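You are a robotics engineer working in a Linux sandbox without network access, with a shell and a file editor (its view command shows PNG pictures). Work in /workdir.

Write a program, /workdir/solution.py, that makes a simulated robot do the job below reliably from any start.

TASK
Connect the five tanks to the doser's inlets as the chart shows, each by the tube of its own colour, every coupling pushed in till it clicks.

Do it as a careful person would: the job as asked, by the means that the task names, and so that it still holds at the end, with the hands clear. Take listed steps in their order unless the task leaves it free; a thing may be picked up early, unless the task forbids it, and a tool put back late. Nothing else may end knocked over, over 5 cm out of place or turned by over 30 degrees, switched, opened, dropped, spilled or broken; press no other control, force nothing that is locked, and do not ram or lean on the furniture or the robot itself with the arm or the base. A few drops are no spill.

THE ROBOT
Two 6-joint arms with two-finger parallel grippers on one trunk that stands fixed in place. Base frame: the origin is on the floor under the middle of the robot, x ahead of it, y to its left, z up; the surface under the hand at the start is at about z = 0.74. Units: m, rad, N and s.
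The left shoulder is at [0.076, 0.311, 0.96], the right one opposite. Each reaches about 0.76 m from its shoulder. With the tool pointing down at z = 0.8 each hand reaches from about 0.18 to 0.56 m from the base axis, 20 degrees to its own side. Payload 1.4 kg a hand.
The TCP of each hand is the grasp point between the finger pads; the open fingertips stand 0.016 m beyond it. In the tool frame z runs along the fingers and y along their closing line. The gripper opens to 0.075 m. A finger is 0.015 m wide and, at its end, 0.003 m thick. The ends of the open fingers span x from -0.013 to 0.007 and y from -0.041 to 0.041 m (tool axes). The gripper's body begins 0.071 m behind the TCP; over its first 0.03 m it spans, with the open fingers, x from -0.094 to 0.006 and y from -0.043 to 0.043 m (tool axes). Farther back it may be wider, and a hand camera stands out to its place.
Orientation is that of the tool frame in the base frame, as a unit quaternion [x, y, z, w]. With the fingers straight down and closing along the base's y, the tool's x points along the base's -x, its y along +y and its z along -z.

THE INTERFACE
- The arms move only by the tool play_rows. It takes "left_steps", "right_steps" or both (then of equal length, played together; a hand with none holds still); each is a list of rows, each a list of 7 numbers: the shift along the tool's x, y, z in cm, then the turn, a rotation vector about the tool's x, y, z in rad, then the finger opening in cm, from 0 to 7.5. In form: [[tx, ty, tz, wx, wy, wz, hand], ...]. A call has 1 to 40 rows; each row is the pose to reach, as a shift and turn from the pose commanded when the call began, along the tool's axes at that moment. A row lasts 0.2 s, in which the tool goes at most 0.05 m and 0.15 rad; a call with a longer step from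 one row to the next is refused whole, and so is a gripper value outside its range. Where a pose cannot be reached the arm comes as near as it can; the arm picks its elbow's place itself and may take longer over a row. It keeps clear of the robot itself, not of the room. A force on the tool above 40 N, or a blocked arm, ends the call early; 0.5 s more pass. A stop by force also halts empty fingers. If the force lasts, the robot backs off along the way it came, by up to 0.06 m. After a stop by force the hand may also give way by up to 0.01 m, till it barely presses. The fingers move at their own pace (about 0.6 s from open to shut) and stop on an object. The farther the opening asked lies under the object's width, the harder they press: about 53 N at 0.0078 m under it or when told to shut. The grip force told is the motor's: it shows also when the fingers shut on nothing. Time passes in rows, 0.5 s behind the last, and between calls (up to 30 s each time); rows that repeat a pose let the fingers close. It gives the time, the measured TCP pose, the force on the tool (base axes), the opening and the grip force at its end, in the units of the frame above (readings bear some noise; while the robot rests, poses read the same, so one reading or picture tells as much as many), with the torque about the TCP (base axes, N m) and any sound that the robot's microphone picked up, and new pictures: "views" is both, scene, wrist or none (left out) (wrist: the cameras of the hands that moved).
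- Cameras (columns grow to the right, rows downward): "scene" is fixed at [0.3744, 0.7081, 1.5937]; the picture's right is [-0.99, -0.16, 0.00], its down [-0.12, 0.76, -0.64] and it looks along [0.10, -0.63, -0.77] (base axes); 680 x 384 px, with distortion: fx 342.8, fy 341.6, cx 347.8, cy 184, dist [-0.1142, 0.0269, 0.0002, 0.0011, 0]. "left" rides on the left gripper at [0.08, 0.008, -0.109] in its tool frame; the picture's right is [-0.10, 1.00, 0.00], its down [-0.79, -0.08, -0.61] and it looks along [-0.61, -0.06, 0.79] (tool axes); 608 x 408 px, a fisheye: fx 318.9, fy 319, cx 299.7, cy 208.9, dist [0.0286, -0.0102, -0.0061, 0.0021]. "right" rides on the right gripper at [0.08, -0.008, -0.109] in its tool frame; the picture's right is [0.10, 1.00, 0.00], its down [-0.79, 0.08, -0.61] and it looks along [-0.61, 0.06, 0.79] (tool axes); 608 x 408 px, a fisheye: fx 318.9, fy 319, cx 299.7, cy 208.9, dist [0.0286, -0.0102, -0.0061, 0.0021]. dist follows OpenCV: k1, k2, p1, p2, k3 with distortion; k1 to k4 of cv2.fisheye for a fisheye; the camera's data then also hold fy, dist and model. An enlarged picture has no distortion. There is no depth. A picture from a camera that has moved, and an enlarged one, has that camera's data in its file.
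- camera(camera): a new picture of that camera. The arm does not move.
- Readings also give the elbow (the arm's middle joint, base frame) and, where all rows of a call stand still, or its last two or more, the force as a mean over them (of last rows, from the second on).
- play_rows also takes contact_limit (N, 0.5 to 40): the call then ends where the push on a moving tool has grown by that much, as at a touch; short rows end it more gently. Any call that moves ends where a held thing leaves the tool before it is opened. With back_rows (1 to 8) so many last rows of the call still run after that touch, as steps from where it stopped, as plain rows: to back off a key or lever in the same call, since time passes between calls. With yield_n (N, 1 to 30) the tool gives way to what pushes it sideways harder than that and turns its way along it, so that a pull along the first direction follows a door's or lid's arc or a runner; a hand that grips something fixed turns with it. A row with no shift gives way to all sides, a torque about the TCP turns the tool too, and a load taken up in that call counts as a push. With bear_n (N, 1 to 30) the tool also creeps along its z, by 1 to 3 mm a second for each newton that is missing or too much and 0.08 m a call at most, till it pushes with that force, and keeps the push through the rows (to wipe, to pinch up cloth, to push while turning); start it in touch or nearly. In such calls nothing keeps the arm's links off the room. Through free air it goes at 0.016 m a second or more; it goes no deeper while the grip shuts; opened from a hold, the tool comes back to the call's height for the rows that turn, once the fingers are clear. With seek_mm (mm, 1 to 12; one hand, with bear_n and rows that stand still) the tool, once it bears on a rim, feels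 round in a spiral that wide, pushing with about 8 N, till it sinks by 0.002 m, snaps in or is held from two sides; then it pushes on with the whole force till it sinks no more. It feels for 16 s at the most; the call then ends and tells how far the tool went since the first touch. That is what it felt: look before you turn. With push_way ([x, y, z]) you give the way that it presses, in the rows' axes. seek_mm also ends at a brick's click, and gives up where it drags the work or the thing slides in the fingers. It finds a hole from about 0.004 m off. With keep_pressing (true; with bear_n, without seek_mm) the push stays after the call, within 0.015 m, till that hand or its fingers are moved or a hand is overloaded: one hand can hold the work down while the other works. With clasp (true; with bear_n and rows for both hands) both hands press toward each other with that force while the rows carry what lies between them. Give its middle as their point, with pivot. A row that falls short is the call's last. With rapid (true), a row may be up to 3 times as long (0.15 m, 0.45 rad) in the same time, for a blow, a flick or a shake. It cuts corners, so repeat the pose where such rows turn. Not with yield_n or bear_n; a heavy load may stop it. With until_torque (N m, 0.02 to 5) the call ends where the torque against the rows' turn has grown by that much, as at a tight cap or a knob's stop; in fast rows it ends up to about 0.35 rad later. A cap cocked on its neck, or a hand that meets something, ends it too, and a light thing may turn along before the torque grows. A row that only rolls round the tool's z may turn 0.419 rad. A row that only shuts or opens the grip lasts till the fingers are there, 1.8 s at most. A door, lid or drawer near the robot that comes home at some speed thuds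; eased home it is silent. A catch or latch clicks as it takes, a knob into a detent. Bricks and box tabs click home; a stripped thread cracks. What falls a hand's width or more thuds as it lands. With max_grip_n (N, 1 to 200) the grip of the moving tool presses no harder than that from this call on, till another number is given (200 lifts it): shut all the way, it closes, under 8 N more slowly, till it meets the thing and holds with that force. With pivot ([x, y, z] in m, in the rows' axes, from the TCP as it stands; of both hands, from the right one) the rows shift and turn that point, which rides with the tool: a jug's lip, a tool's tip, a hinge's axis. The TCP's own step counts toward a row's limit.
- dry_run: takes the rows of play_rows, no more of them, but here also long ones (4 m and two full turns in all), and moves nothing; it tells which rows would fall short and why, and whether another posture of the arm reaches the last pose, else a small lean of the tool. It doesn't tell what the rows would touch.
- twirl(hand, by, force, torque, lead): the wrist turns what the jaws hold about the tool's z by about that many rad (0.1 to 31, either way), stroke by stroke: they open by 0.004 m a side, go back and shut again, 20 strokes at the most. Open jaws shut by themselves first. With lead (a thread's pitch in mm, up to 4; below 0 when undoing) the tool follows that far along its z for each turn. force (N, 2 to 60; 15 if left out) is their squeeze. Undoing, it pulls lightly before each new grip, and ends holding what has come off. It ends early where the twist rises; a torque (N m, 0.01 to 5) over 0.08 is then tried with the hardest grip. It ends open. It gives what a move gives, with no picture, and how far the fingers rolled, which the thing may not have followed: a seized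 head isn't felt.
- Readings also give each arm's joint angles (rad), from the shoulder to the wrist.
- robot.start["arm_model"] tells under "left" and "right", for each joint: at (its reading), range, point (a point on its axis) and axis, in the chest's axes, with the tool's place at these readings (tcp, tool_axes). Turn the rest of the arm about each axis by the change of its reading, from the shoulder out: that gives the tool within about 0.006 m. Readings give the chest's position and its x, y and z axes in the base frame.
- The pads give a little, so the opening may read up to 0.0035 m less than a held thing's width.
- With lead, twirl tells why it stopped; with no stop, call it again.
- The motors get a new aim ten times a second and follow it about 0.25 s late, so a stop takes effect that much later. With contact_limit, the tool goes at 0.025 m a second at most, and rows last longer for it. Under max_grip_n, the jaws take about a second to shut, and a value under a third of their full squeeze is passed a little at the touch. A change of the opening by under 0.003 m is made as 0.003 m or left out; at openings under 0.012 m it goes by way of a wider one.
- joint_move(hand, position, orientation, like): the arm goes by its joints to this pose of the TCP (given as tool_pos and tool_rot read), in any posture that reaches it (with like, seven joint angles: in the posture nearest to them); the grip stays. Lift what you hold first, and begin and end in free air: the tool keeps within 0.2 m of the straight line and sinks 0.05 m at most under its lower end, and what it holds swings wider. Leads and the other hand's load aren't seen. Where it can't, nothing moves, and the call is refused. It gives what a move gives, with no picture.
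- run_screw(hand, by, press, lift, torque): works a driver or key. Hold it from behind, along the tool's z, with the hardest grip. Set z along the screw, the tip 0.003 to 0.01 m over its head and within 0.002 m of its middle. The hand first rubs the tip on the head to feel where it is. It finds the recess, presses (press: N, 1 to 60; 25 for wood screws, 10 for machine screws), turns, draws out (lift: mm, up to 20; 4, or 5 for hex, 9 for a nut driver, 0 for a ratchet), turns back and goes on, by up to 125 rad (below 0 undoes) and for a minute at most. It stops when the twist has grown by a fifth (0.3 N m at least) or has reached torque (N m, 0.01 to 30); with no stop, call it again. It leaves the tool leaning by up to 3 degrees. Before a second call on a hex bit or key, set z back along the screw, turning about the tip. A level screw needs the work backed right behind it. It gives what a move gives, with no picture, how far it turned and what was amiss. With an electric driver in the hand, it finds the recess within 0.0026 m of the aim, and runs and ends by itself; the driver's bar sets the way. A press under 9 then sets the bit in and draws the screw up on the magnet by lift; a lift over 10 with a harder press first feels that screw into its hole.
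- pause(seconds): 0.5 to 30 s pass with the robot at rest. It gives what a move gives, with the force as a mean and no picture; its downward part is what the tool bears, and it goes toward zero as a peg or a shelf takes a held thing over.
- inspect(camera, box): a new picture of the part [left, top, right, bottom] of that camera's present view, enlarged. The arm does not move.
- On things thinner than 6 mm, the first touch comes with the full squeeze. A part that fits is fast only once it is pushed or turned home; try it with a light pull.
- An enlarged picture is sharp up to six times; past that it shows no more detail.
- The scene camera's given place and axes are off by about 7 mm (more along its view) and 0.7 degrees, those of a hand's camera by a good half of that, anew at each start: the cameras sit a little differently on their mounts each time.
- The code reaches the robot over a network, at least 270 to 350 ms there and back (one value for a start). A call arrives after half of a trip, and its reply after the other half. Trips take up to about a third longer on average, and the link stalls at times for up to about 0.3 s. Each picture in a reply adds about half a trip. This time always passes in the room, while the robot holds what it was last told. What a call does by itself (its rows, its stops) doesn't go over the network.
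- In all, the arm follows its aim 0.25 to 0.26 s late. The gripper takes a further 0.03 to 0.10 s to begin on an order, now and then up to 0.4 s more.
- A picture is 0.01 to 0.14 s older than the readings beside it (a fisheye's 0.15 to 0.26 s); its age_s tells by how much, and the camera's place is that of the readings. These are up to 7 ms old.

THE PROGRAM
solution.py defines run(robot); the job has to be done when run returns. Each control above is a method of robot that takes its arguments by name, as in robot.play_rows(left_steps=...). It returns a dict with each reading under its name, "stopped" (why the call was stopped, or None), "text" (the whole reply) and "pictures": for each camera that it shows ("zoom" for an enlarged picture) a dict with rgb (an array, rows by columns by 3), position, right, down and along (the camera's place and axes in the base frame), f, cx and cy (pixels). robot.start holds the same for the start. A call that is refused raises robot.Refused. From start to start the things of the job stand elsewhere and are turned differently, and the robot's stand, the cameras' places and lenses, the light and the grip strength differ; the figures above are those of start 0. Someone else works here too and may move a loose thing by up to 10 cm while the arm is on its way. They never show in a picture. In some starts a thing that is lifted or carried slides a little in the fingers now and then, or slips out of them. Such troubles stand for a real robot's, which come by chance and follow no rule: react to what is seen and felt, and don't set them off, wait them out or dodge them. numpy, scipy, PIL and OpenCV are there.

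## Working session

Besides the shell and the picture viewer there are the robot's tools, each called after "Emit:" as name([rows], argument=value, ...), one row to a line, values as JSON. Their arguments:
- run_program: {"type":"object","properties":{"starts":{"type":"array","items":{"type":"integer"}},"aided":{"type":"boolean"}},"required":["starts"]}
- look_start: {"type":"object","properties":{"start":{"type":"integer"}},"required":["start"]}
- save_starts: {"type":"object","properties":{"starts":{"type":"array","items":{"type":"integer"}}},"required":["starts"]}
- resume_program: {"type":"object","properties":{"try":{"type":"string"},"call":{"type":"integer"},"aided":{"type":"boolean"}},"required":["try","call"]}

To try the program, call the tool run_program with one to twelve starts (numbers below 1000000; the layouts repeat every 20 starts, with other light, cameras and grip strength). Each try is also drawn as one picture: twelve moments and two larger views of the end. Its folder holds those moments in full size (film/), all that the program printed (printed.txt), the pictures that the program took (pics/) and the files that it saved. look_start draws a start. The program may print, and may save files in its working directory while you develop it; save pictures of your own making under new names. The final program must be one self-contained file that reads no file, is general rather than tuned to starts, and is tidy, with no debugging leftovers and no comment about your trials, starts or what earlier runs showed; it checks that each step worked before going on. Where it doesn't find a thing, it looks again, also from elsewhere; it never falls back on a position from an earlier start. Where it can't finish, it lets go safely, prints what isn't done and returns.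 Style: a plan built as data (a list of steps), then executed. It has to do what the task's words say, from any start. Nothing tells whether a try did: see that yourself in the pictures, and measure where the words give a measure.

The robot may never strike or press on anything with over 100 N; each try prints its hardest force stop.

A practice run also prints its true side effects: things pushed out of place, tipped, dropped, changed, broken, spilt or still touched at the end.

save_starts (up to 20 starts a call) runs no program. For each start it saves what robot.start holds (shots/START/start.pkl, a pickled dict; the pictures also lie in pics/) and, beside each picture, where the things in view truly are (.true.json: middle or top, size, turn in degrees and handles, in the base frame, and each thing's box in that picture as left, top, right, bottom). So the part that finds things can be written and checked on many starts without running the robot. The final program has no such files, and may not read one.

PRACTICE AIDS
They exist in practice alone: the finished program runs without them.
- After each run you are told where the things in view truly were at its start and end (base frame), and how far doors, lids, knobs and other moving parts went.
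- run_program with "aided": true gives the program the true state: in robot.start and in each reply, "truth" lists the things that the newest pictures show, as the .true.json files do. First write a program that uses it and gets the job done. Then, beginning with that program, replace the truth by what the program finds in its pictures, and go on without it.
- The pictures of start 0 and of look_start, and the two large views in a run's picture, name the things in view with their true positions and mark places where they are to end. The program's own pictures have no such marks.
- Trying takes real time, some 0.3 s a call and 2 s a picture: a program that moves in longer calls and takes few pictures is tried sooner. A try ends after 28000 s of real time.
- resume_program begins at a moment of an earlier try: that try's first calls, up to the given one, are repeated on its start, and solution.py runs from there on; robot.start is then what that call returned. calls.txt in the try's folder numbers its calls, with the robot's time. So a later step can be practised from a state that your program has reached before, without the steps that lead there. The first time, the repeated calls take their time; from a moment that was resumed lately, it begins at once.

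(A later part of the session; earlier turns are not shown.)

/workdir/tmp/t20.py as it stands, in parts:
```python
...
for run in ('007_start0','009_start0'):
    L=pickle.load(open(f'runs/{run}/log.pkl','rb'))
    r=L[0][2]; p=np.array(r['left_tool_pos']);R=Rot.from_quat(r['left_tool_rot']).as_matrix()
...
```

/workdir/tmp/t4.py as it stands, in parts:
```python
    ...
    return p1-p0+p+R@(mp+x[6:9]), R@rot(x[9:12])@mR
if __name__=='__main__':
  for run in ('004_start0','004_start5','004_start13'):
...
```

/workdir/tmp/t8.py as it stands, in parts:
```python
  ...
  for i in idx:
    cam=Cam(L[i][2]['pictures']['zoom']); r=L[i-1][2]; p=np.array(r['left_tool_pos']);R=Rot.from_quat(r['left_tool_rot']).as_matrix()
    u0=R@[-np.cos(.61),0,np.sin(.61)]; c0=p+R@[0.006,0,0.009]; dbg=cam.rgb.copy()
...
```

View /workdir/tmp/m.jpg

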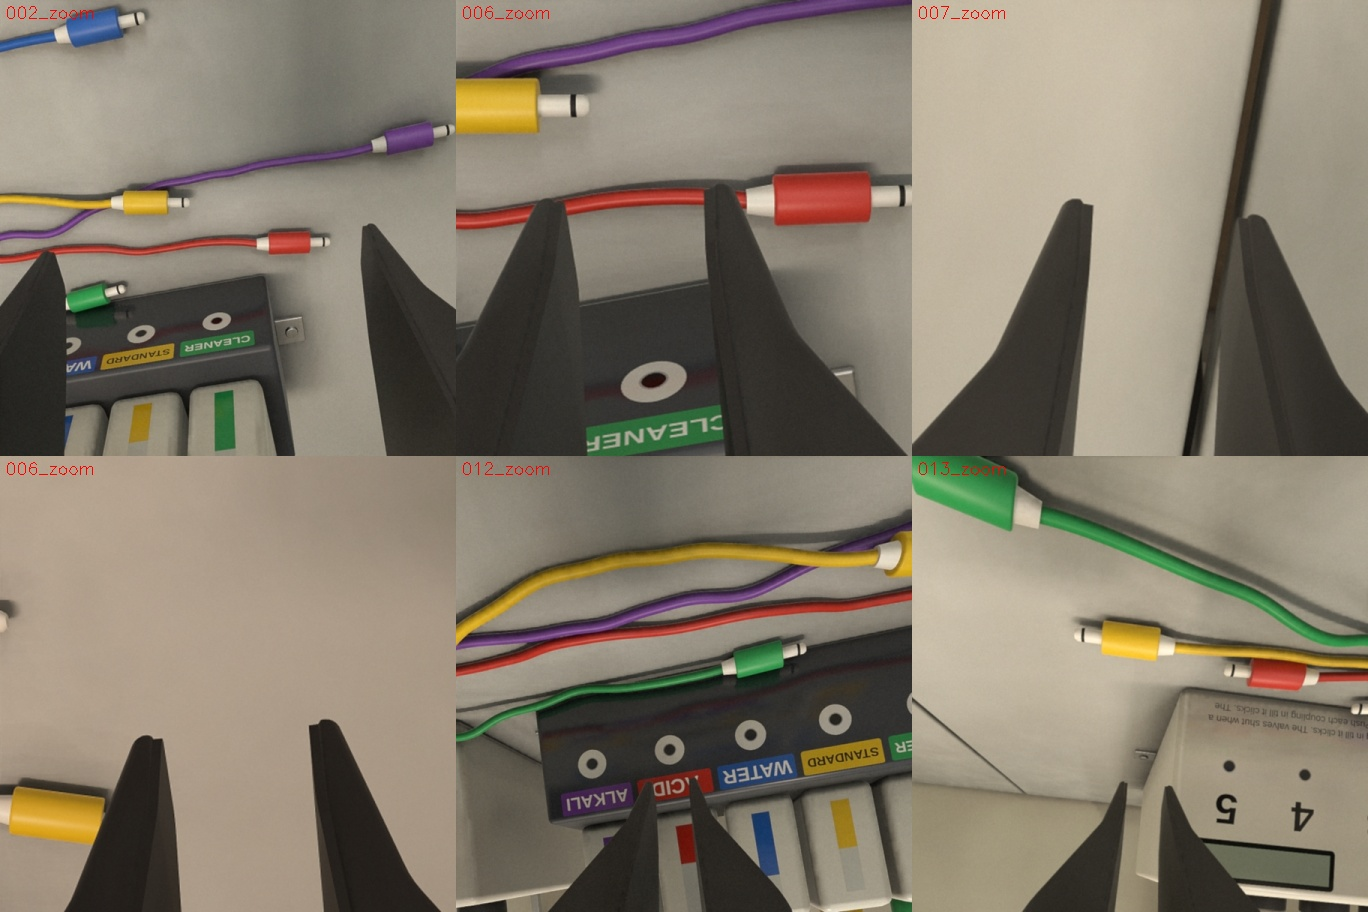

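```bash
mkdir -p /workdir/src; cd /workdir; cat > src/a_base.py <<'E'
"""Connects five tanks to a doser's inlets as the chart shows.

The arms are soft and their readings are off by degrees, so each one is first
calibrated on the two rows of sockets, and every grasp and every push is then
aimed with the hand's own camera. A tube is always carried by both of its ends,
because a free end springs over the edge of the table.
"""
import itertools

import cv2
import numpy as np
from scipy.ndimage import distance_transform_edt, gaussian_filter1d, map_coordinates
from scipy.optimize import least_squares, linear_sum_assignment
from scipy.sparse import coo_matrix
from scipy.sparse.csgraph import dijkstra
from scipy.spatial.transform import Rotation

# The equipment (m).
TABLE = 0.74
SOCKET_HEIGHT = 0.05
PITCH = {"rack": 0.052, "doser": 0.050}
SLEEVE_RADIUS, SLEEVE_HALF, STEM, CONE = 0.0075, 0.014, 0.014, 0.008
TUBE_RADIUS = 0.0025
# Colour: hue, its tolerance (degrees) and the least saturation.
COLOURS = {"red": (3, 16, 0.42), "yellow": (46, 14, 0.42), "green": (135, 38, 0.30),
           "blue": (216, 24, 0.30), "purple": (283, 34, 0.26)}

# The arms, joint by joint from the shoulder out.
JOINTS = [0, 1, 3, 4, 5, 6]
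STIFFNESS = np.array([80.0, 80.0, 80.0, 10.0, 10.0, 10.0])
FRICTION = np.array([0.005, 0.015, 0.014, 0.014, 0.010, 0.006])
ELBOW_UP = np.array([0.0, 0.5, 1.8, 0.7, 1.57, 0.0])
# Spread of an arm's errors: joints, base shift and tilt, camera shift and turn.
ERROR_SPREAD = np.array([0.04] * 6 + [0.008, 0.004, 0.004] + [0.005] * 2 + [0.005] * 3 + [0.007] * 3)
FINGER_END = np.array([0.003, 0.0015, 0.0145])

X, Y, Z = np.eye(3)
DEG = np.pi / 180
DOWN = np.diag([-1.0, 1.0, -1.0])


class Trouble(Exception):
    """A step did not work."""


# ---------------------------------------------------------------- geometry

def unit(v):
    return v / (np.linalg.norm(v, axis=-1, keepdims=True) + 1e-12)


def rot(vector):
    return cv2.Rodrigues(np.asarray(vector, float))[0]


def rotvec(matrix):
    return Rotation.from_matrix(matrix).as_rotvec()


def heading(yaw):
    return np.array([np.cos(yaw), np.sin(yaw), 0.0])


def pose_of(point, yaw=0.0, tilt=0.0, lean=0.0):
    """A pose is a place and three angles: the fingers point down, tip forward
    by the tilt and sideways by the lean, and forward is the yaw's heading."""
    return np.array([*point, yaw, tilt, lean], float)


def axes_of(pose):
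    return rot(Z * pose[3]) @ rot(X * pose[5]) @ rot(-Y * pose[4]) @ DOWN


def angles_of(axes):
    yaw, lean, back = Rotation.from_matrix(axes @ DOWN).as_euler("ZXY")
    return yaw, -back, lean


def placing(local, point, yaw, tilt=0.0, lean=0.0):
    """The pose that brings a point of the tool frame to a point of the room."""
    pose = pose_of(point, yaw, tilt, lean)
    pose[:3] -= axes_of(pose) @ local
    return pose


class Arm:
    """Kinematics, calibration and state of one arm."""

    def __init__(self, name, start):
        model, chest = start["arm_model"][name], np.array(start["chest position"])
        self.name = name
        self.side = 1 if name == "left" else -1
        self.axis = unit(np.array(model["axis"])[JOINTS])
        self.point = np.array(model["point"])[JOINTS] + chest
        self.at = np.array(model["at"])[JOINTS]
        self.range = np.array(model["range"])[JOINTS]
        self.tcp = np.array(model["tcp"]) + chest
        self.tool = Rotation.from_matrix(np.array(model["tool_axes"]).T).as_matrix()
        self.error = np.zeros(len(ERROR_SPREAD))
        self.read(start)
        self.command = self.q.copy()
        self.opening = self.width
        self.held = None
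        self.balance = np.ones(3, np.float32)
        self.hidden = None
        picture = start["pictures"][name]
        place, axes = self.chain(self.q)[:2]
        camera = np.array([picture["right"], picture["down"], picture["along"]]).T
        self.mount = axes.T @ (picture["position"] - place), Rotation.from_matrix(axes.T @ camera).as_matrix()
        self.lens = picture

    def read(self, reply):
        self.q = np.array(reply[self.name + "_joint angles"])[JOINTS]
        self.width = reply[self.name + "_width"]
        self.force = np.array(reply[self.name + "_contact_force"])

    def chain(self, q):
        """The tool's place and axes and the joints' axes and points, as the robot reckons them."""
        turn, shift, axes, points = np.eye(3), np.zeros(3), [], []
        for axis, point, angle in zip(self.axis, self.point, q - self.at):
            axes.append(turn @ axis)
            points.append(turn @ point + shift)
            step = rot(axis * angle)
            shift = shift + turn @ (point - step @ point)
            turn = turn @ step
        return turn @ self.tcp + shift, turn @ self.tool, np.array(axes), np.array(points)

    def frame(self, q):
        """The same as they truly are."""
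        place, tool, axes, points = self.chain(q + self.error[:6])
        tilt, foot = rot([*self.error[9:11], 0.0]), self.point[0]
        origin = foot + self.error[6:9]
        return tilt @ (place - foot) + origin, tilt @ tool, axes @ tilt.T, (points - foot) @ tilt.T + origin

    def pose(self, q=None):
        place, tool = self.frame(self.q if q is None else q)[:2]
        return pose_of(place, *angles_of(tool))

    def locate(self, local):
        place, tool = self.frame(self.q)[:2]
        return place + tool @ local

    def jacobian(self, q, point):
        axes, points = self.frame(q)[2:]
        return np.c_[np.cross(axes, point - points), axes].T

    def solve(self, pose, seed=None):
        """The joint readings at a pose, or None if it is out of reach."""
        goal = axes_of(pose)
        if seed is None:
            bearing = np.arctan2(*(pose[:3] - self.point[0])[1::-1])
            seed = ELBOW_UP + [-bearing, 0, 0, 0, 0, pose[3] - bearing]
        q = np.array(seed)
        for _ in range(30):
            place, tool, axes, points = self.frame(q)
            miss = np.r_[pose[:3] - place, rotvec(goal @ tool.T)]
            if np.abs(miss).max() < 1e-5:
                return q
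            slope = np.c_[np.cross(axes, place - points), axes].T
            q = q + np.clip(np.linalg.solve(slope.T @ slope + 1e-6 * np.eye(6), slope.T @ miss), -0.4, 0.4)
        return None

    def reaches(self, pose, margin=0.04):
        q = self.solve(pose)
        return q is not None and np.all((q > self.range[:, 0] + margin) & (q < self.range[:, 1] - margin)) and q[2] > 0.4


class View:
    """A picture of a hand's camera, placed by the arm's calibration."""

    def __init__(self, arm, picture):
        self.arm, self.q, self.width = arm, arm.q.copy(), arm.width
        self.raw = picture["rgb"]
        self.focal = np.array([picture["f"], picture.get("fy", picture["f"])])
        self.centre = np.array([picture["cx"], picture["cy"]])
        self.fisheye = np.array(picture["dist"]) if picture.get("model") == "fisheye" else None
        self.place()

    def place(self):
        self.tcp, self.tool = self.arm.frame(self.q)[:2]
        self.eye = self.tcp + self.tool @ (self.arm.mount[0] + self.arm.error[11:14])
        self.axes = self.tool @ rot(self.arm.error[14:17]) @ self.arm.mount[1]

    @property
    def rgb(self):
        return self.raw * self.arm.balance

    def bend(self, angle):
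        return 1 + np.polyval([*self.fisheye[::-1], 0], angle ** 2)

    def project(self, points):
        local = (points - self.eye) @ self.axes
        if self.fisheye is None:
            return local[..., :2] / local[..., 2:] * self.focal + self.centre
        off = np.hypot(local[..., 0], local[..., 1]) + 1e-12
        angle = np.minimum(np.arctan2(off, local[..., 2]), 1.4)
        return local[..., :2] * (angle * self.bend(angle) / off)[..., None] * self.focal + self.centre

    def rays(self, pixels):
        flat = (np.asarray(pixels, float) - self.centre) / self.focal
        if self.fisheye is None:
            return unit(np.concatenate([flat, np.ones_like(flat[..., :1])], -1)) @ self.axes.T
        angle = off = np.linalg.norm(flat, axis=-1, keepdims=True) + 1e-12
        for _ in range(8):
            angle = off / self.bend(angle)
        return np.concatenate([flat * np.sin(angle) / off, np.cos(angle)], -1) @ self.axes.T

    def sample(self, points, image=None, outside=0):
        """The picture's values at a grid of points of the room."""
        pixels = self.project(points).astype(np.float32)
        return cv2.remap(self.rgb if image is None else image, pixels[..., 0], pixels[..., 1],
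                         cv2.INTER_LINEAR, borderValue=outside)


def grid(origin, down, across, rows, columns):
    return origin + np.multiply.outer(rows, down)[:, None] + np.multiply.outer(columns, across)[None]


def colour_labels(rgb):
    """For each pixel the number of its tube colour, or -1."""
    hue, saturation, value = cv2.split(cv2.cvtColor(rgb.astype(np.float32) / 255, cv2.COLOR_RGB2HSV))
    labels = np.full(hue.shape, -1)
    for number, (middle, tolerance, least) in enumerate(COLOURS.values()):
        labels[(np.abs((hue - middle + 180) % 360 - 180) < tolerance) & (saturation > least) & (value > 0.16)] = number
    return labels


def disc(diameter):
    return cv2.getStructuringElement(cv2.MORPH_ELLIPSE, (diameter, diameter))
E
cat > src/b_calib.py <<'E'


# ------------------------------------------------------------- calibration

class Row:
    """Five sockets on a level line, counted from the left as the robot faces them."""

    def __init__(self, kind, middle):
        self.kind = kind
        self.values = np.array([*middle, 0.0])

    @property
    def middle(self):
        return self.values[:3]

    @property
    def yaw(self):
        return self.values[3]

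    @property
    def inward(self):
        return heading(self.yaw)

    @property
    def leftward(self):
        return heading(self.yaw + np.pi / 2)

    @property
    def sockets(self):
        return self.middle + np.outer(2 - np.arange(5), self.leftward) * PITCH[self.kind]


def dark_spots(view):
    """The middles of small round spots that are darker than all around them."""
    grey = cv2.GaussianBlur(view.rgb.mean(2), (0, 0), 0.6)
    spots = []
    for size in (9, 15, 23):
        depth = 1 - grey / (cv2.morphologyEx(grey, cv2.MORPH_CLOSE, disc(size)) + 1)
        count, labels, stats, _ = cv2.connectedComponentsWithStats((depth > 0.28).astype(np.uint8))
        for k in range(1, count):
            left, top, wide, high, area = stats[k]
            if not 8 < area < 300:
                continue
            pixels = np.argwhere(labels[top:top + high, left:left + wide] == k) + [top, left]
            spread = np.linalg.eigvalsh(np.cov(pixels.T, bias=True) + np.eye(2) / 12)
            if area > 0.95 * 4 * np.pi * np.sqrt(spread.prod()) and spread[0] > 0.25 * spread[1]:
                spot = np.average(pixels, 0, depth[tuple(pixels.T)] - 0.2)[::-1]
                if all(np.linalg.norm(spot - other) > 3 for other in spots):
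                    spots.append(spot)
    return np.array(spots).reshape(-1, 2)


def label_colours(view, sockets):
    """The share of each colour in the label over each socket."""
    shares = []
    for socket in sockets:
        patch = view.sample(grid(socket, Z, Y, np.linspace(0.012, 0.024, 12), np.linspace(-0.016, 0.016, 24)))
        shares.append(np.bincount(colour_labels(patch).ravel() + 1, minlength=6)[1:] / patch[..., 0].size)
    return np.array(shares)


def socket_rows(view, spots):
    """Rows of five evenly spaced holes: their kind, places and pixels."""
    rays, found = view.rays(spots), []
    for first, last in itertools.permutations(range(len(spots)), 2):
        if rays[first, 1] - rays[last, 1] < 0.2:
            continue
        in_line = np.flatnonzero(np.abs(rays @ unit(np.cross(rays[first], rays[last]))) < 0.004)
        for middle in in_line if len(in_line) >= 5 else ():
            share = np.linalg.lstsq(rays[[first, last]].T, rays[middle], rcond=None)[0]
            if share.min() < 0.1:
                continue
            ends = rays[[first, last]] * share[:, None]
            ends *= 4 * np.mean(list(PITCH.values())) / np.linalg.norm(ends[0] - ends[1])
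            places = view.eye + np.linspace(*ends, 5)
            apart = np.linalg.norm(view.project(places)[:, None] - spots, axis=2)
            square = np.abs(ends[0] - ends[1])[[0, 2]].max() < 0.05
            if apart.min(1).max() < 1.0 and square and abs(places[2, 2] - TABLE - SOCKET_HEIGHT) < 0.045:
                kind = "rack" if (label_colours(view, places).max(1) > 0.2).sum() >= 3 else "doser"
                found.append((kind, places, spots[apart.argmin(1)]))
    return found


def learn_hand(arm, views):
    """Sets the camera's white balance and the mask of the open hand; gives the pixels of the finger ends."""
    pixels = views[0].raw[20:140, 150:450].reshape(-1, 3)
    grey = np.median(pixels[pixels.sum(1) > np.median(pixels.sum(1))], 0)
    arm.balance = (grey.mean() / grey).astype(np.float32)
    brightest = np.max([view.raw.mean(2) / np.percentile(view.raw, 85) for view in views], 0).astype(np.float32)
    view, ends = views[0], []
    arm.hidden = cv2.dilate((brightest < 0.6).astype(np.float32), disc(7))
    for side in (-1, 1):
        guess = view.project(view.tcp + view.tool @ finger_end(side, view.width))
        steps = np.arange(-36, 36, 0.25, dtype=np.float32)
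        across, down = np.meshgrid(steps + np.float32(guess[0]), steps + np.float32(guess[1]))
        patch = cv2.remap(brightest, across, down, cv2.INTER_LINEAR)
        dark = patch < (np.percentile(patch, 3) + np.median(patch)) / 2
        _, labels, stats, _ = cv2.connectedComponentsWithStats(dark.astype(np.uint8))
        finger = labels == 1 + stats[1:, 4].argmax()
        end = finger & (down < down[finger].min() + 4)
        ends.append([across[end].mean(), down[end].mean()])
    return np.array(ends)


def finger_end(side, width):
    return (FINGER_END + [0, width / 2, 0]) * [1, side, 1]


def adjust(arms, rows, sightings, fingers):
    """Fits both arms' errors and both rows' places to all sightings; gives the typical miss in pixels."""
    size = len(ERROR_SPREAD)

    def misses(values):
        for k, arm in enumerate(arms):
            arm.error = values[k * size:(k + 1) * size]
        for row, part in zip(rows.values(), values[2 * size:].reshape(-1, 4)):
            row.values = part
        seen = []
        for view, row, numbers, pixels in sightings:
            view.place()
            seen.append(view.project(row.sockets[numbers]) - pixels)
        for view, pixels in fingers:
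            view.place()
            ends = np.array([finger_end(side, view.width) for side in (-1, 1)])
            seen.append(2 * (view.project(view.tcp + ends @ view.tool.T) - pixels))
        seen = np.concatenate(seen).ravel() / 0.6
        expected = [arm.error / ERROR_SPREAD for arm in arms]
        expected += [[(row.middle[2] - TABLE - SOCKET_HEIGHT) / 0.0005, row.yaw / 0.02] for row in rows.values()]
        return np.r_[np.sign(seen) * np.sqrt(2 * (np.hypot(1, seen) - 1)), np.concatenate(expected)]

    first = np.concatenate([arm.error for arm in arms] + [row.values for row in rows.values()])
    fit = least_squares(misses, first, method="lm", x_scale=0.01, ftol=1e-4, max_nfev=1500)
    return 0.6 * np.median(np.abs(misses(fit.x)[:-2 * size - 4]))


def calibrate(arms, views, found):
    """Calibrates the arms from views with open hands; found lists the whole rows seen in them."""
    rows = {kind: Row(kind, np.median([places[2] for _, k, places, _ in found if k == kind], 0)) for kind in PITCH}
    sightings = [(view, rows[kind], np.arange(5), pixels) for view, kind, places, pixels in found
                 if np.linalg.norm(places[2] - rows[kind].middle) < 0.08]
    fingers = []
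    for arm in arms:
        own = [view for view in views if view.arm is arm]
        fingers.append((own[0], learn_hand(arm, own)))
    miss = adjust(arms, rows, sightings, fingers)
    spots = [dark_spots(view) for view in views]
    for within in (6, 3):
        sightings = []
        for (view, seen), row in itertools.product(zip(views, spots), rows.values()):
            view.place()
            apart = np.linalg.norm(view.project(row.sockets)[:, None] - seen, axis=2)
            numbers = np.flatnonzero(apart.min(1, initial=within) < within)
            if len(numbers) >= 2:
                sightings.append((view, row, numbers, seen[apart[numbers].argmin(1)]))
        miss = adjust(arms, rows, sightings, fingers)
    for view in views:
        view.place()
    return rows, miss
E
cat > tmp/u1.py <<'E'
import pickle,sys,time
exec(open('src/a_base.py').read()+open('src/b_calib.py').read())
np.set_printoptions(precision=1,suppress=True,linewidth=220)
def load(run):
    L=pickle.load(open(f'runs/{run}/log.pkl','rb')); arms=[Arm(h,L[0][2]) for h in('left','right')]; views=[]
    for n,kw,r in L:
        if n=='inspect': continue
        for a in arms:
            a.read(r)
            if a.name in r['pictures']: views.append(View(a,r['pictures'][a.name]))
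    return L,arms,views
if __name__=='__main__':
  _lh=learn_hand
  def learn_hand(arm,own): return _lh(arm,[v for v in own if v.width>0.07])
  out={}
  for s in map(int,sys.argv[1:]):
    t=time.time(); L,arms,views=load(f'012_start{s}')
    views=views[2:]+views[:2]
    if s==0: print(arms[0].solve(pose_of([.35,.4,.9],1.2,.3)),arms[0].solve(pose_of([.35,.2,.9],-1.2,.3)))
    found=[(v,*f) for v in views[:-2] for f in socket_rows(v,dark_spots(v))]
    print(s,' '.join(f'{v.arm.name[0]}{views.index(v)//2}{k[0]}' for v,k,p,u in found))
    rows,miss=calibrate(arms,views,found)
    print('  miss %.2f'%miss,[r.values*[1000,1000,1000,57.3] for r in rows.values()],'%.0fs'%(time.time()-t))
    for a in arms: print('  ',a.error*np.r_[[57.3]*6,[1000]*3,57.3,57.3,[1000]*3,[57.3]*3])
    out[s]=([a.error for a in arms],{k:r.values for k,r in rows.items()},[a.balance for a in arms])
  pickle.dump(out,open('tmp/cal.pkl','wb'))
E
python3 tmp/u1.py 0 1 2 3 4 5 6 7 8 9
```

```text
[-0.3  0.1  2.   0.8  1.8  0.9] [ 0.3  0.1  2.   0.8  1.3 -0.9]
0 l3r r3d l4r r4d l5r r5d r7d r8d
  miss 0.29 [array([514.6, 213.7, 789.9,  -0.1]), array([ 513.2, -115.8,  789.9,   -0.3])] 4s
   [-0.3  0.9  0.6 -3.7 -1.4 -1.  -1.9  1.5  6.5  0.2 -0.3  0.7 -1.2 -6.2  0.1 -0.6  0. ]
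   [ -0.5   1.    0.8  -3.3  -0.8   3.3   1.9  -1.5   9.1  -0.   -0.4   5.1  -1.7 -11.7  -0.1  -0.3  -0.5]
1 l3r r3d l4r r4d l5d l7r
  miss 0.25 [array([450.8, 363.6, 789.9,  -0.4]), array([448.5,  34.7, 790. ,  -0.3])] 3s
   [ 1.2 -0.7  0.9 -0.2  1.8 -4.3 -4.  -2.4  0.9  0.3 -0.  -7.   5.3 -4.9  0.5 -0.7  0.1]
   [ 0.3 -0.5  2.2 -0.4  0.6 -0.7  4.   2.4  3.  -0.3 -0.1 -4.8 -1.8 -0.1  0.2 -0.7 -0.1]
2 l3r r3d l4r r4d l5d r7d
  miss 0.25 [array([447.8, 319.9, 789.9,   0.4]), array([450.2,  -9.3, 789.9,   0.6])] 4s
   [ 0.7  0.7  1.1  0.7  3.   0.   4.7 -0.3  6.3  0.1 -0.2 -3.  -3.9 -7.7  0.1  0.5 -0.2]
   [ 0.6 -1.3  2.4 -3.6 -1.7 -2.7 -4.7  0.3  2.7 -0.4 -0.1 -0.5  1.8  0.4  0.  -0.6  0.1]
3 l3r r3d l4r r4d l5r r5d r7d r8d
  miss 0.26 [array([500.8, 215.4, 789.9,  -0.2]), array([ 500.5, -114. ,  790. ,    0. ])] 4s
   [ 0.   0.6  1.1 -1.3 -1.4 -4.1 -0.6  1.7  7.3 -0.  -0.3 -4.5  1.8 -1.7 -0.7  0.2 -0.2]
   [ 0.4  0.2  0.8 -0.5 -0.8  0.2  0.6 -1.7  3.4 -0.  -0.1 -1.1 -6.2  6.1  0.2  0.5 -0.2]
4 l3r r3d l4r r4d l5r l5d r5d r7d
  miss 0.32 [array([496.3, 271. , 790.1,   0.5]), array([499.4, -58.2, 789.7,   0.7])] 5s
   [-0.3  1.3  0.5  1.9  1.3  3.   5.9  1.4  5.1 -0.1 -0.2  3.8 -1.2 -4.5 -0.2  0.1  0.2]
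   [ 0.1  0.5  1.2 -2.8 -2.7  0.4 -5.9 -1.4  9.  -0.3 -0.3 -4.  -0.3  1.2  0.2  0.3 -0.3]
5 l2r l3r r3d l4r r4d l5d l7r r7d
  miss 0.27 [array([461.4, 308.1, 790.3,  -1. ]), array([459.9, -22.4, 789.7,  -0.7])] 4s
   [  1.2  -1.    1.2  -3.6   0.5  -1.  -10.    2.8  -2.7   0.1   0.1 -10.6  -0.1   7.2   0.1  -0.9   1.3]
   [-0.2 -0.   1.1  0.8  0.5  2.2 10.  -2.8  2.2 -0.4 -0.1 -2.2  0.5  0.  -0.2 -0.6 -0.1]
6 l3r r3d l4r r4d l7r
  miss 0.27 [array([462.3, 260.5, 789.9,  -0. ]), array([438.9, -67.8, 790. ,  -0.1])] 3s
   [-0.  -0.3  1.2 -3.2 -1.2  1.7  0.   0.   3.4  0.2 -0.1 -6.4  3.2  6.3  0.4 -0.7  0.1]
   [ 0.3 -1.4  1.9  2.2  0.4 -2.   0.  -0.  -2.6 -0.2  0.1 -1.  -6.4  0.7  0.1 -0.5  0. ]
7 l3r r3d l4r r4d l5r r5d l7r
  miss 0.24 [array([456.7, 219.4, 789.9,   0.7]), array([ 454.1, -114.2,  790.1,   -0.1])] 4s
   [ -0.8  -0.1   1.1  -0.3  -0.1   2.4   3.5   0.7   2.1   0.1  -0.1 -11.2  -0.2   9.2  -0.5  -0.    0.3]
   [-0.3 -0.7  0.7 -1.6 -1.7  0.  -3.5 -0.7  0.4 -0.1 -0.  -0.7  1.9 -0.8  0.3 -0.  -0.2]
8 l3r r3d l4r r4d l5r r5d r7d
  miss 0.28 [array([457.7, 163.1, 790. ,  -0.1]), array([ 457.4, -167. ,  789.9,    0.1])] 3s
   [ 0.3  0.4  0.7 -1.5  0.7  3.  -0.1  1.3  2.2 -0.1 -0.1 -6.   2.   1.7 -0.3 -0.7  0.2]
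   [ 0.2 -1.   1.6 -2.   0.4 -0.6  0.1 -1.3  2.1 -0.5 -0.1 -2.1  4.4  2.4  0.1 -0.2  0.1]
9 l3r r3d l4r r4d l5d r5d l7r r7d
  miss 0.36 [array([440.3, 319.4, 790. ,   0.1]), array([442.1,  -9.4, 789.9,   0.6])] 5s
   [-0.7  0.5  1.7  1.8 -1.  -0.4  4.9  1.6  5.9  0.2 -0.2 -7.6  3.2  3.5  0.2  0.1 -0.3]
   [ 0.5 -0.4  1.1 -0.1 -1.   3.1 -4.9 -1.6  1.4 -0.3 -0.  -1.4  6.6 -1.5 -0.1 -1.   0.2]
```

```bash
cd /workdir; cat > tmp/u2.py <<'E'
exec(open('tmp/u1.py').read().split("if __name__")[0])
C=pickle.load(open('tmp/cal.pkl','rb')); ims=[]
for s in map(int,sys.argv[1:]):
    L,arms,views=load(f'012_start{s}')
    for a,e,b in zip(arms,C[s][0],C[s][2]): a.error=e; a.balance=b
    for v in views: v.place()
    rk=C[s][1]['rack']
    P=grid(np.array([rk[0]+0.02,rk[1]+0.36,0.744]),-X,-Y,np.arange(270)*0.001,np.arange(1000)*0.001)
    best=np.zeros(P.shape[:2]); im=np.zeros(P.shape,np.float32)
    for v in views[2:4]+views[6:8]+views[16:18]:
        uv=v.project(P); w=1/np.linalg.norm(P-v.eye,axis=2)*(uv[...,1]>2)*(uv[...,0]>2)*(uv[...,0]<606)*np.where((uv[...,1]<160)|(np.abs(uv[...,0]-300)>170),1,0.01)
        im[w>best]=v.sample(P)[w>best]; best=np.maximum(w,best)
    im=np.clip(im*1.15,0,255).astype(np.uint8); cv2.putText(im,str(s),(5,260),0,1,(255,0,0),2); ims.append(im[...,::-1])
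n=len(ims)//2
cv2.imwrite('tmp/m.jpg',np.hstack([np.vstack(ims[:n]),np.vstack(ims[n:])]))
E
python3 tmp/u2.py 0 1 2 3 4 5 6 7 8 9
```

```text
(no output)
```

View /workdir/tmp/m.jpg

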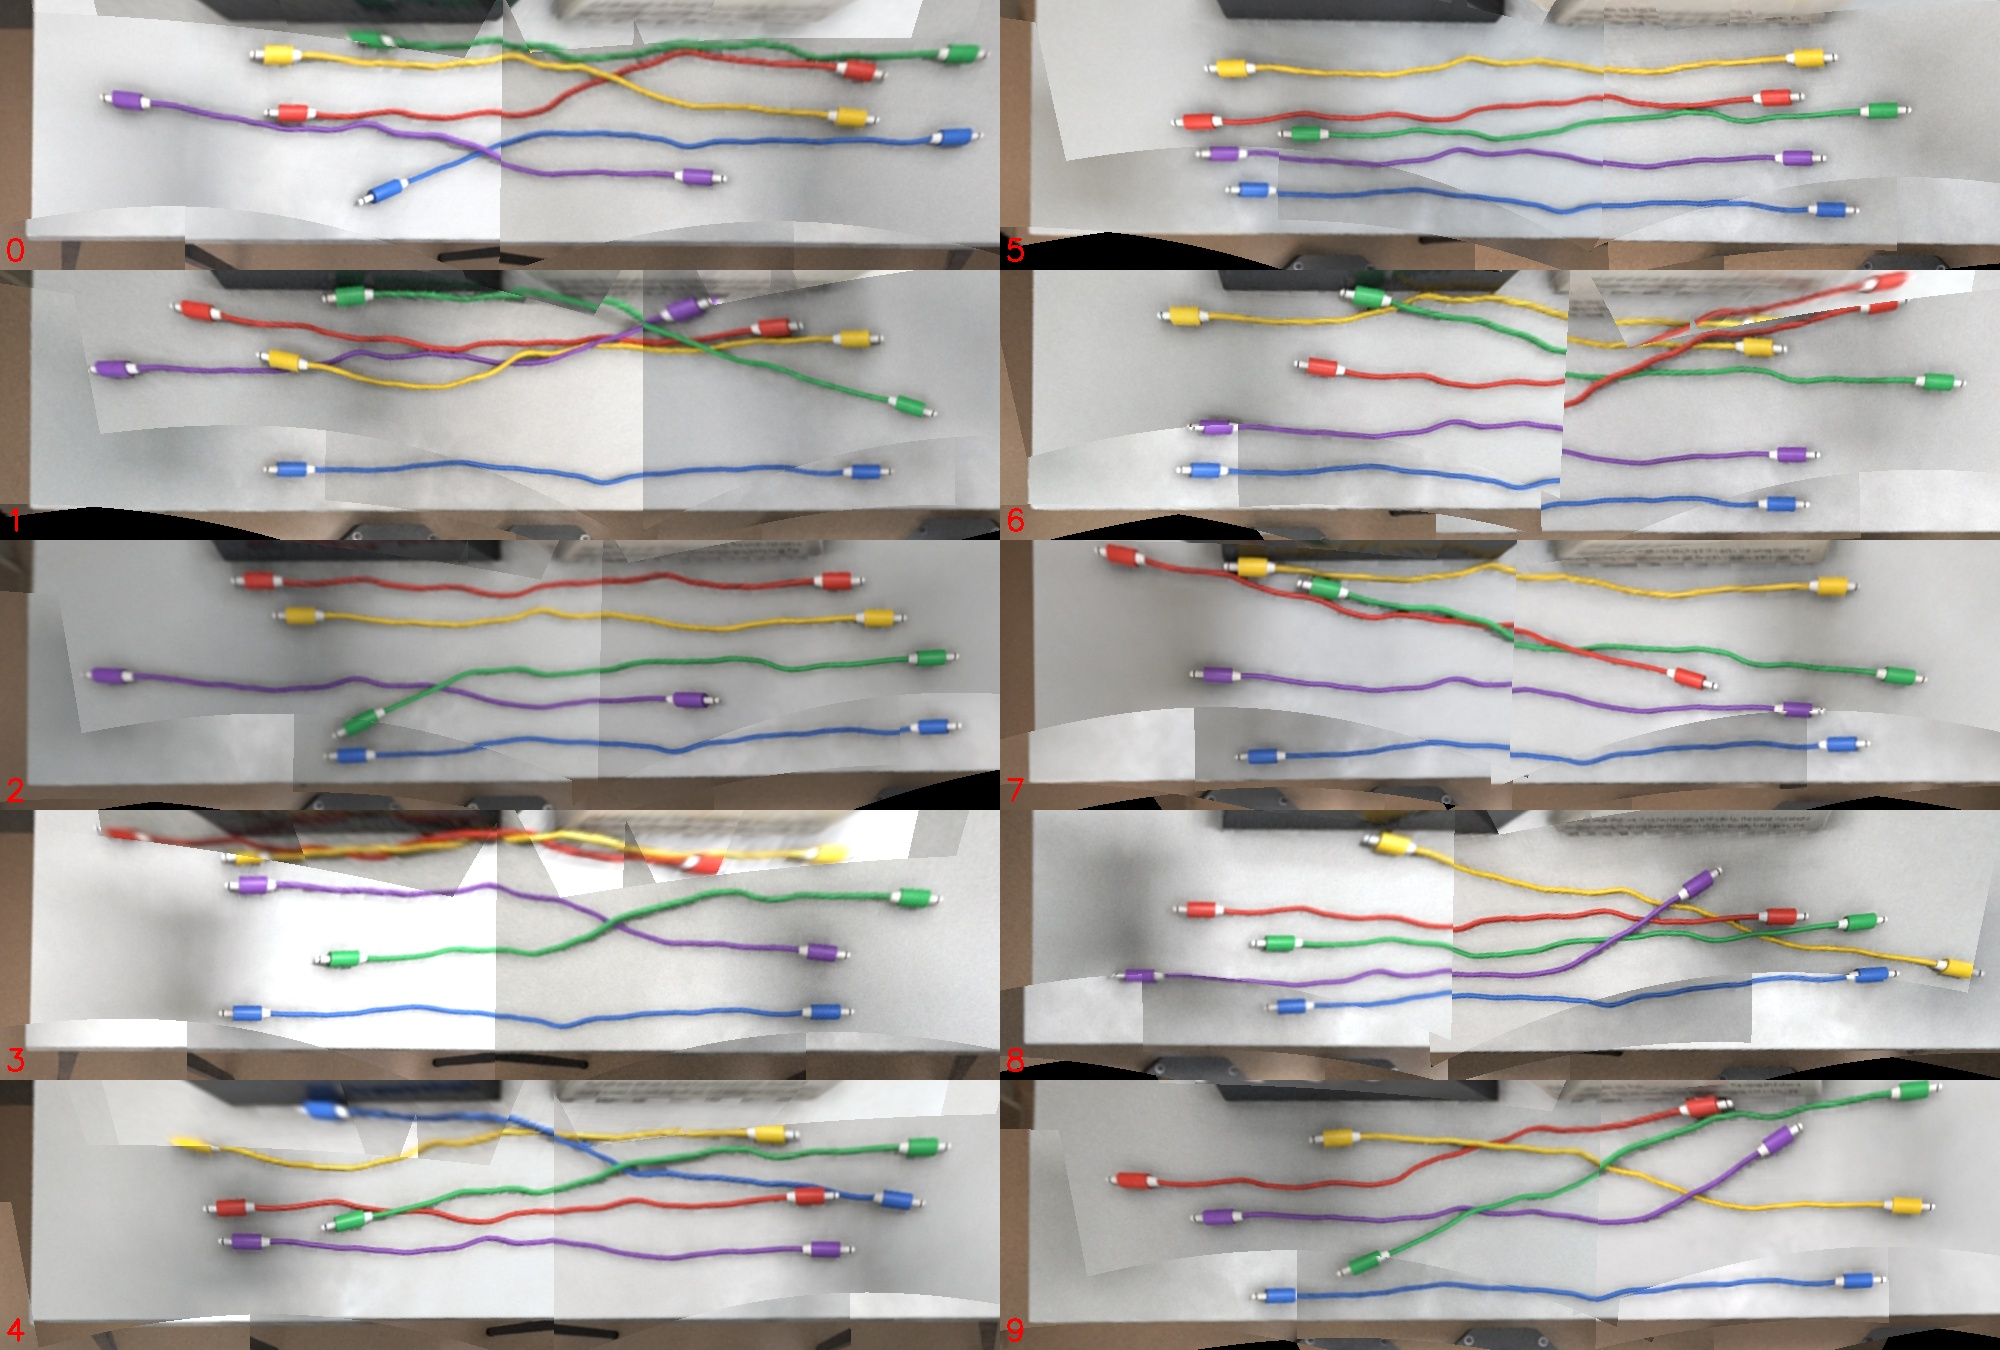

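```bash
cd /workdir; cat > tmp/u3.py <<'E'
exec(open('tmp/u1.py').read().split("if __name__")[0])
C=pickle.load(open('tmp/cal.pkl','rb')); s=3
L,arms,views=load(f'012_start{s}')
for a,e,b in zip(arms,C[s][0],C[s][2]): a.error=e; a.balance=b
for v in views: v.place()
R={k:Row(k,C[s][1][k][:3]) for k in PITCH}
def box(im,v,row,d0,d1,l,z0,z1,col):
    c=[row.middle*[1,1,0]+X*d+Y*y+Z*z for d in(d0,d1) for y in(-l,l) for z in(z0,z1)]
    for i,j in itertools.combinations(range(8),2):
        if bin(i^j).count('1')==1: cv2.polylines(im,[(v.project(np.linspace(c[i],c[j],20))*2*16).astype(np.int32)],False,col,1,cv2.LINE_AA,4)
ims=[]
for k in (8,14,9,15):
    v=views[k] if k in(8,9) else views[k]
    if k==14: v=views[18]
    if k==15: v=views[19]
    im=cv2.resize(v.raw,None,fx=2,fy=2)
    box(im,v,R['rack'],0,.09,.14,.74,.82,(255,0,0)); box(im,v,R['rack'],.012,.085,.128,.82,.91,(0,255,0)); box(im,v,R['rack'],.035,.062,.118,.91,.925,(0,0,255))
    box(im,v,R['doser'],0,.2,.135,.74,.85,(255,0,0)); box(im,v,R['doser'],.02,.05,.115,.85,.865,(0,255,0))
    ims.append(im[:700,100:1100,::-1])
cv2.imwrite('tmp/m.jpg',np.vstack([np.hstack(ims[:2]),np.hstack(ims[2:])]))
E
python3 tmp/u3.py
```

```text
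(no output)
```

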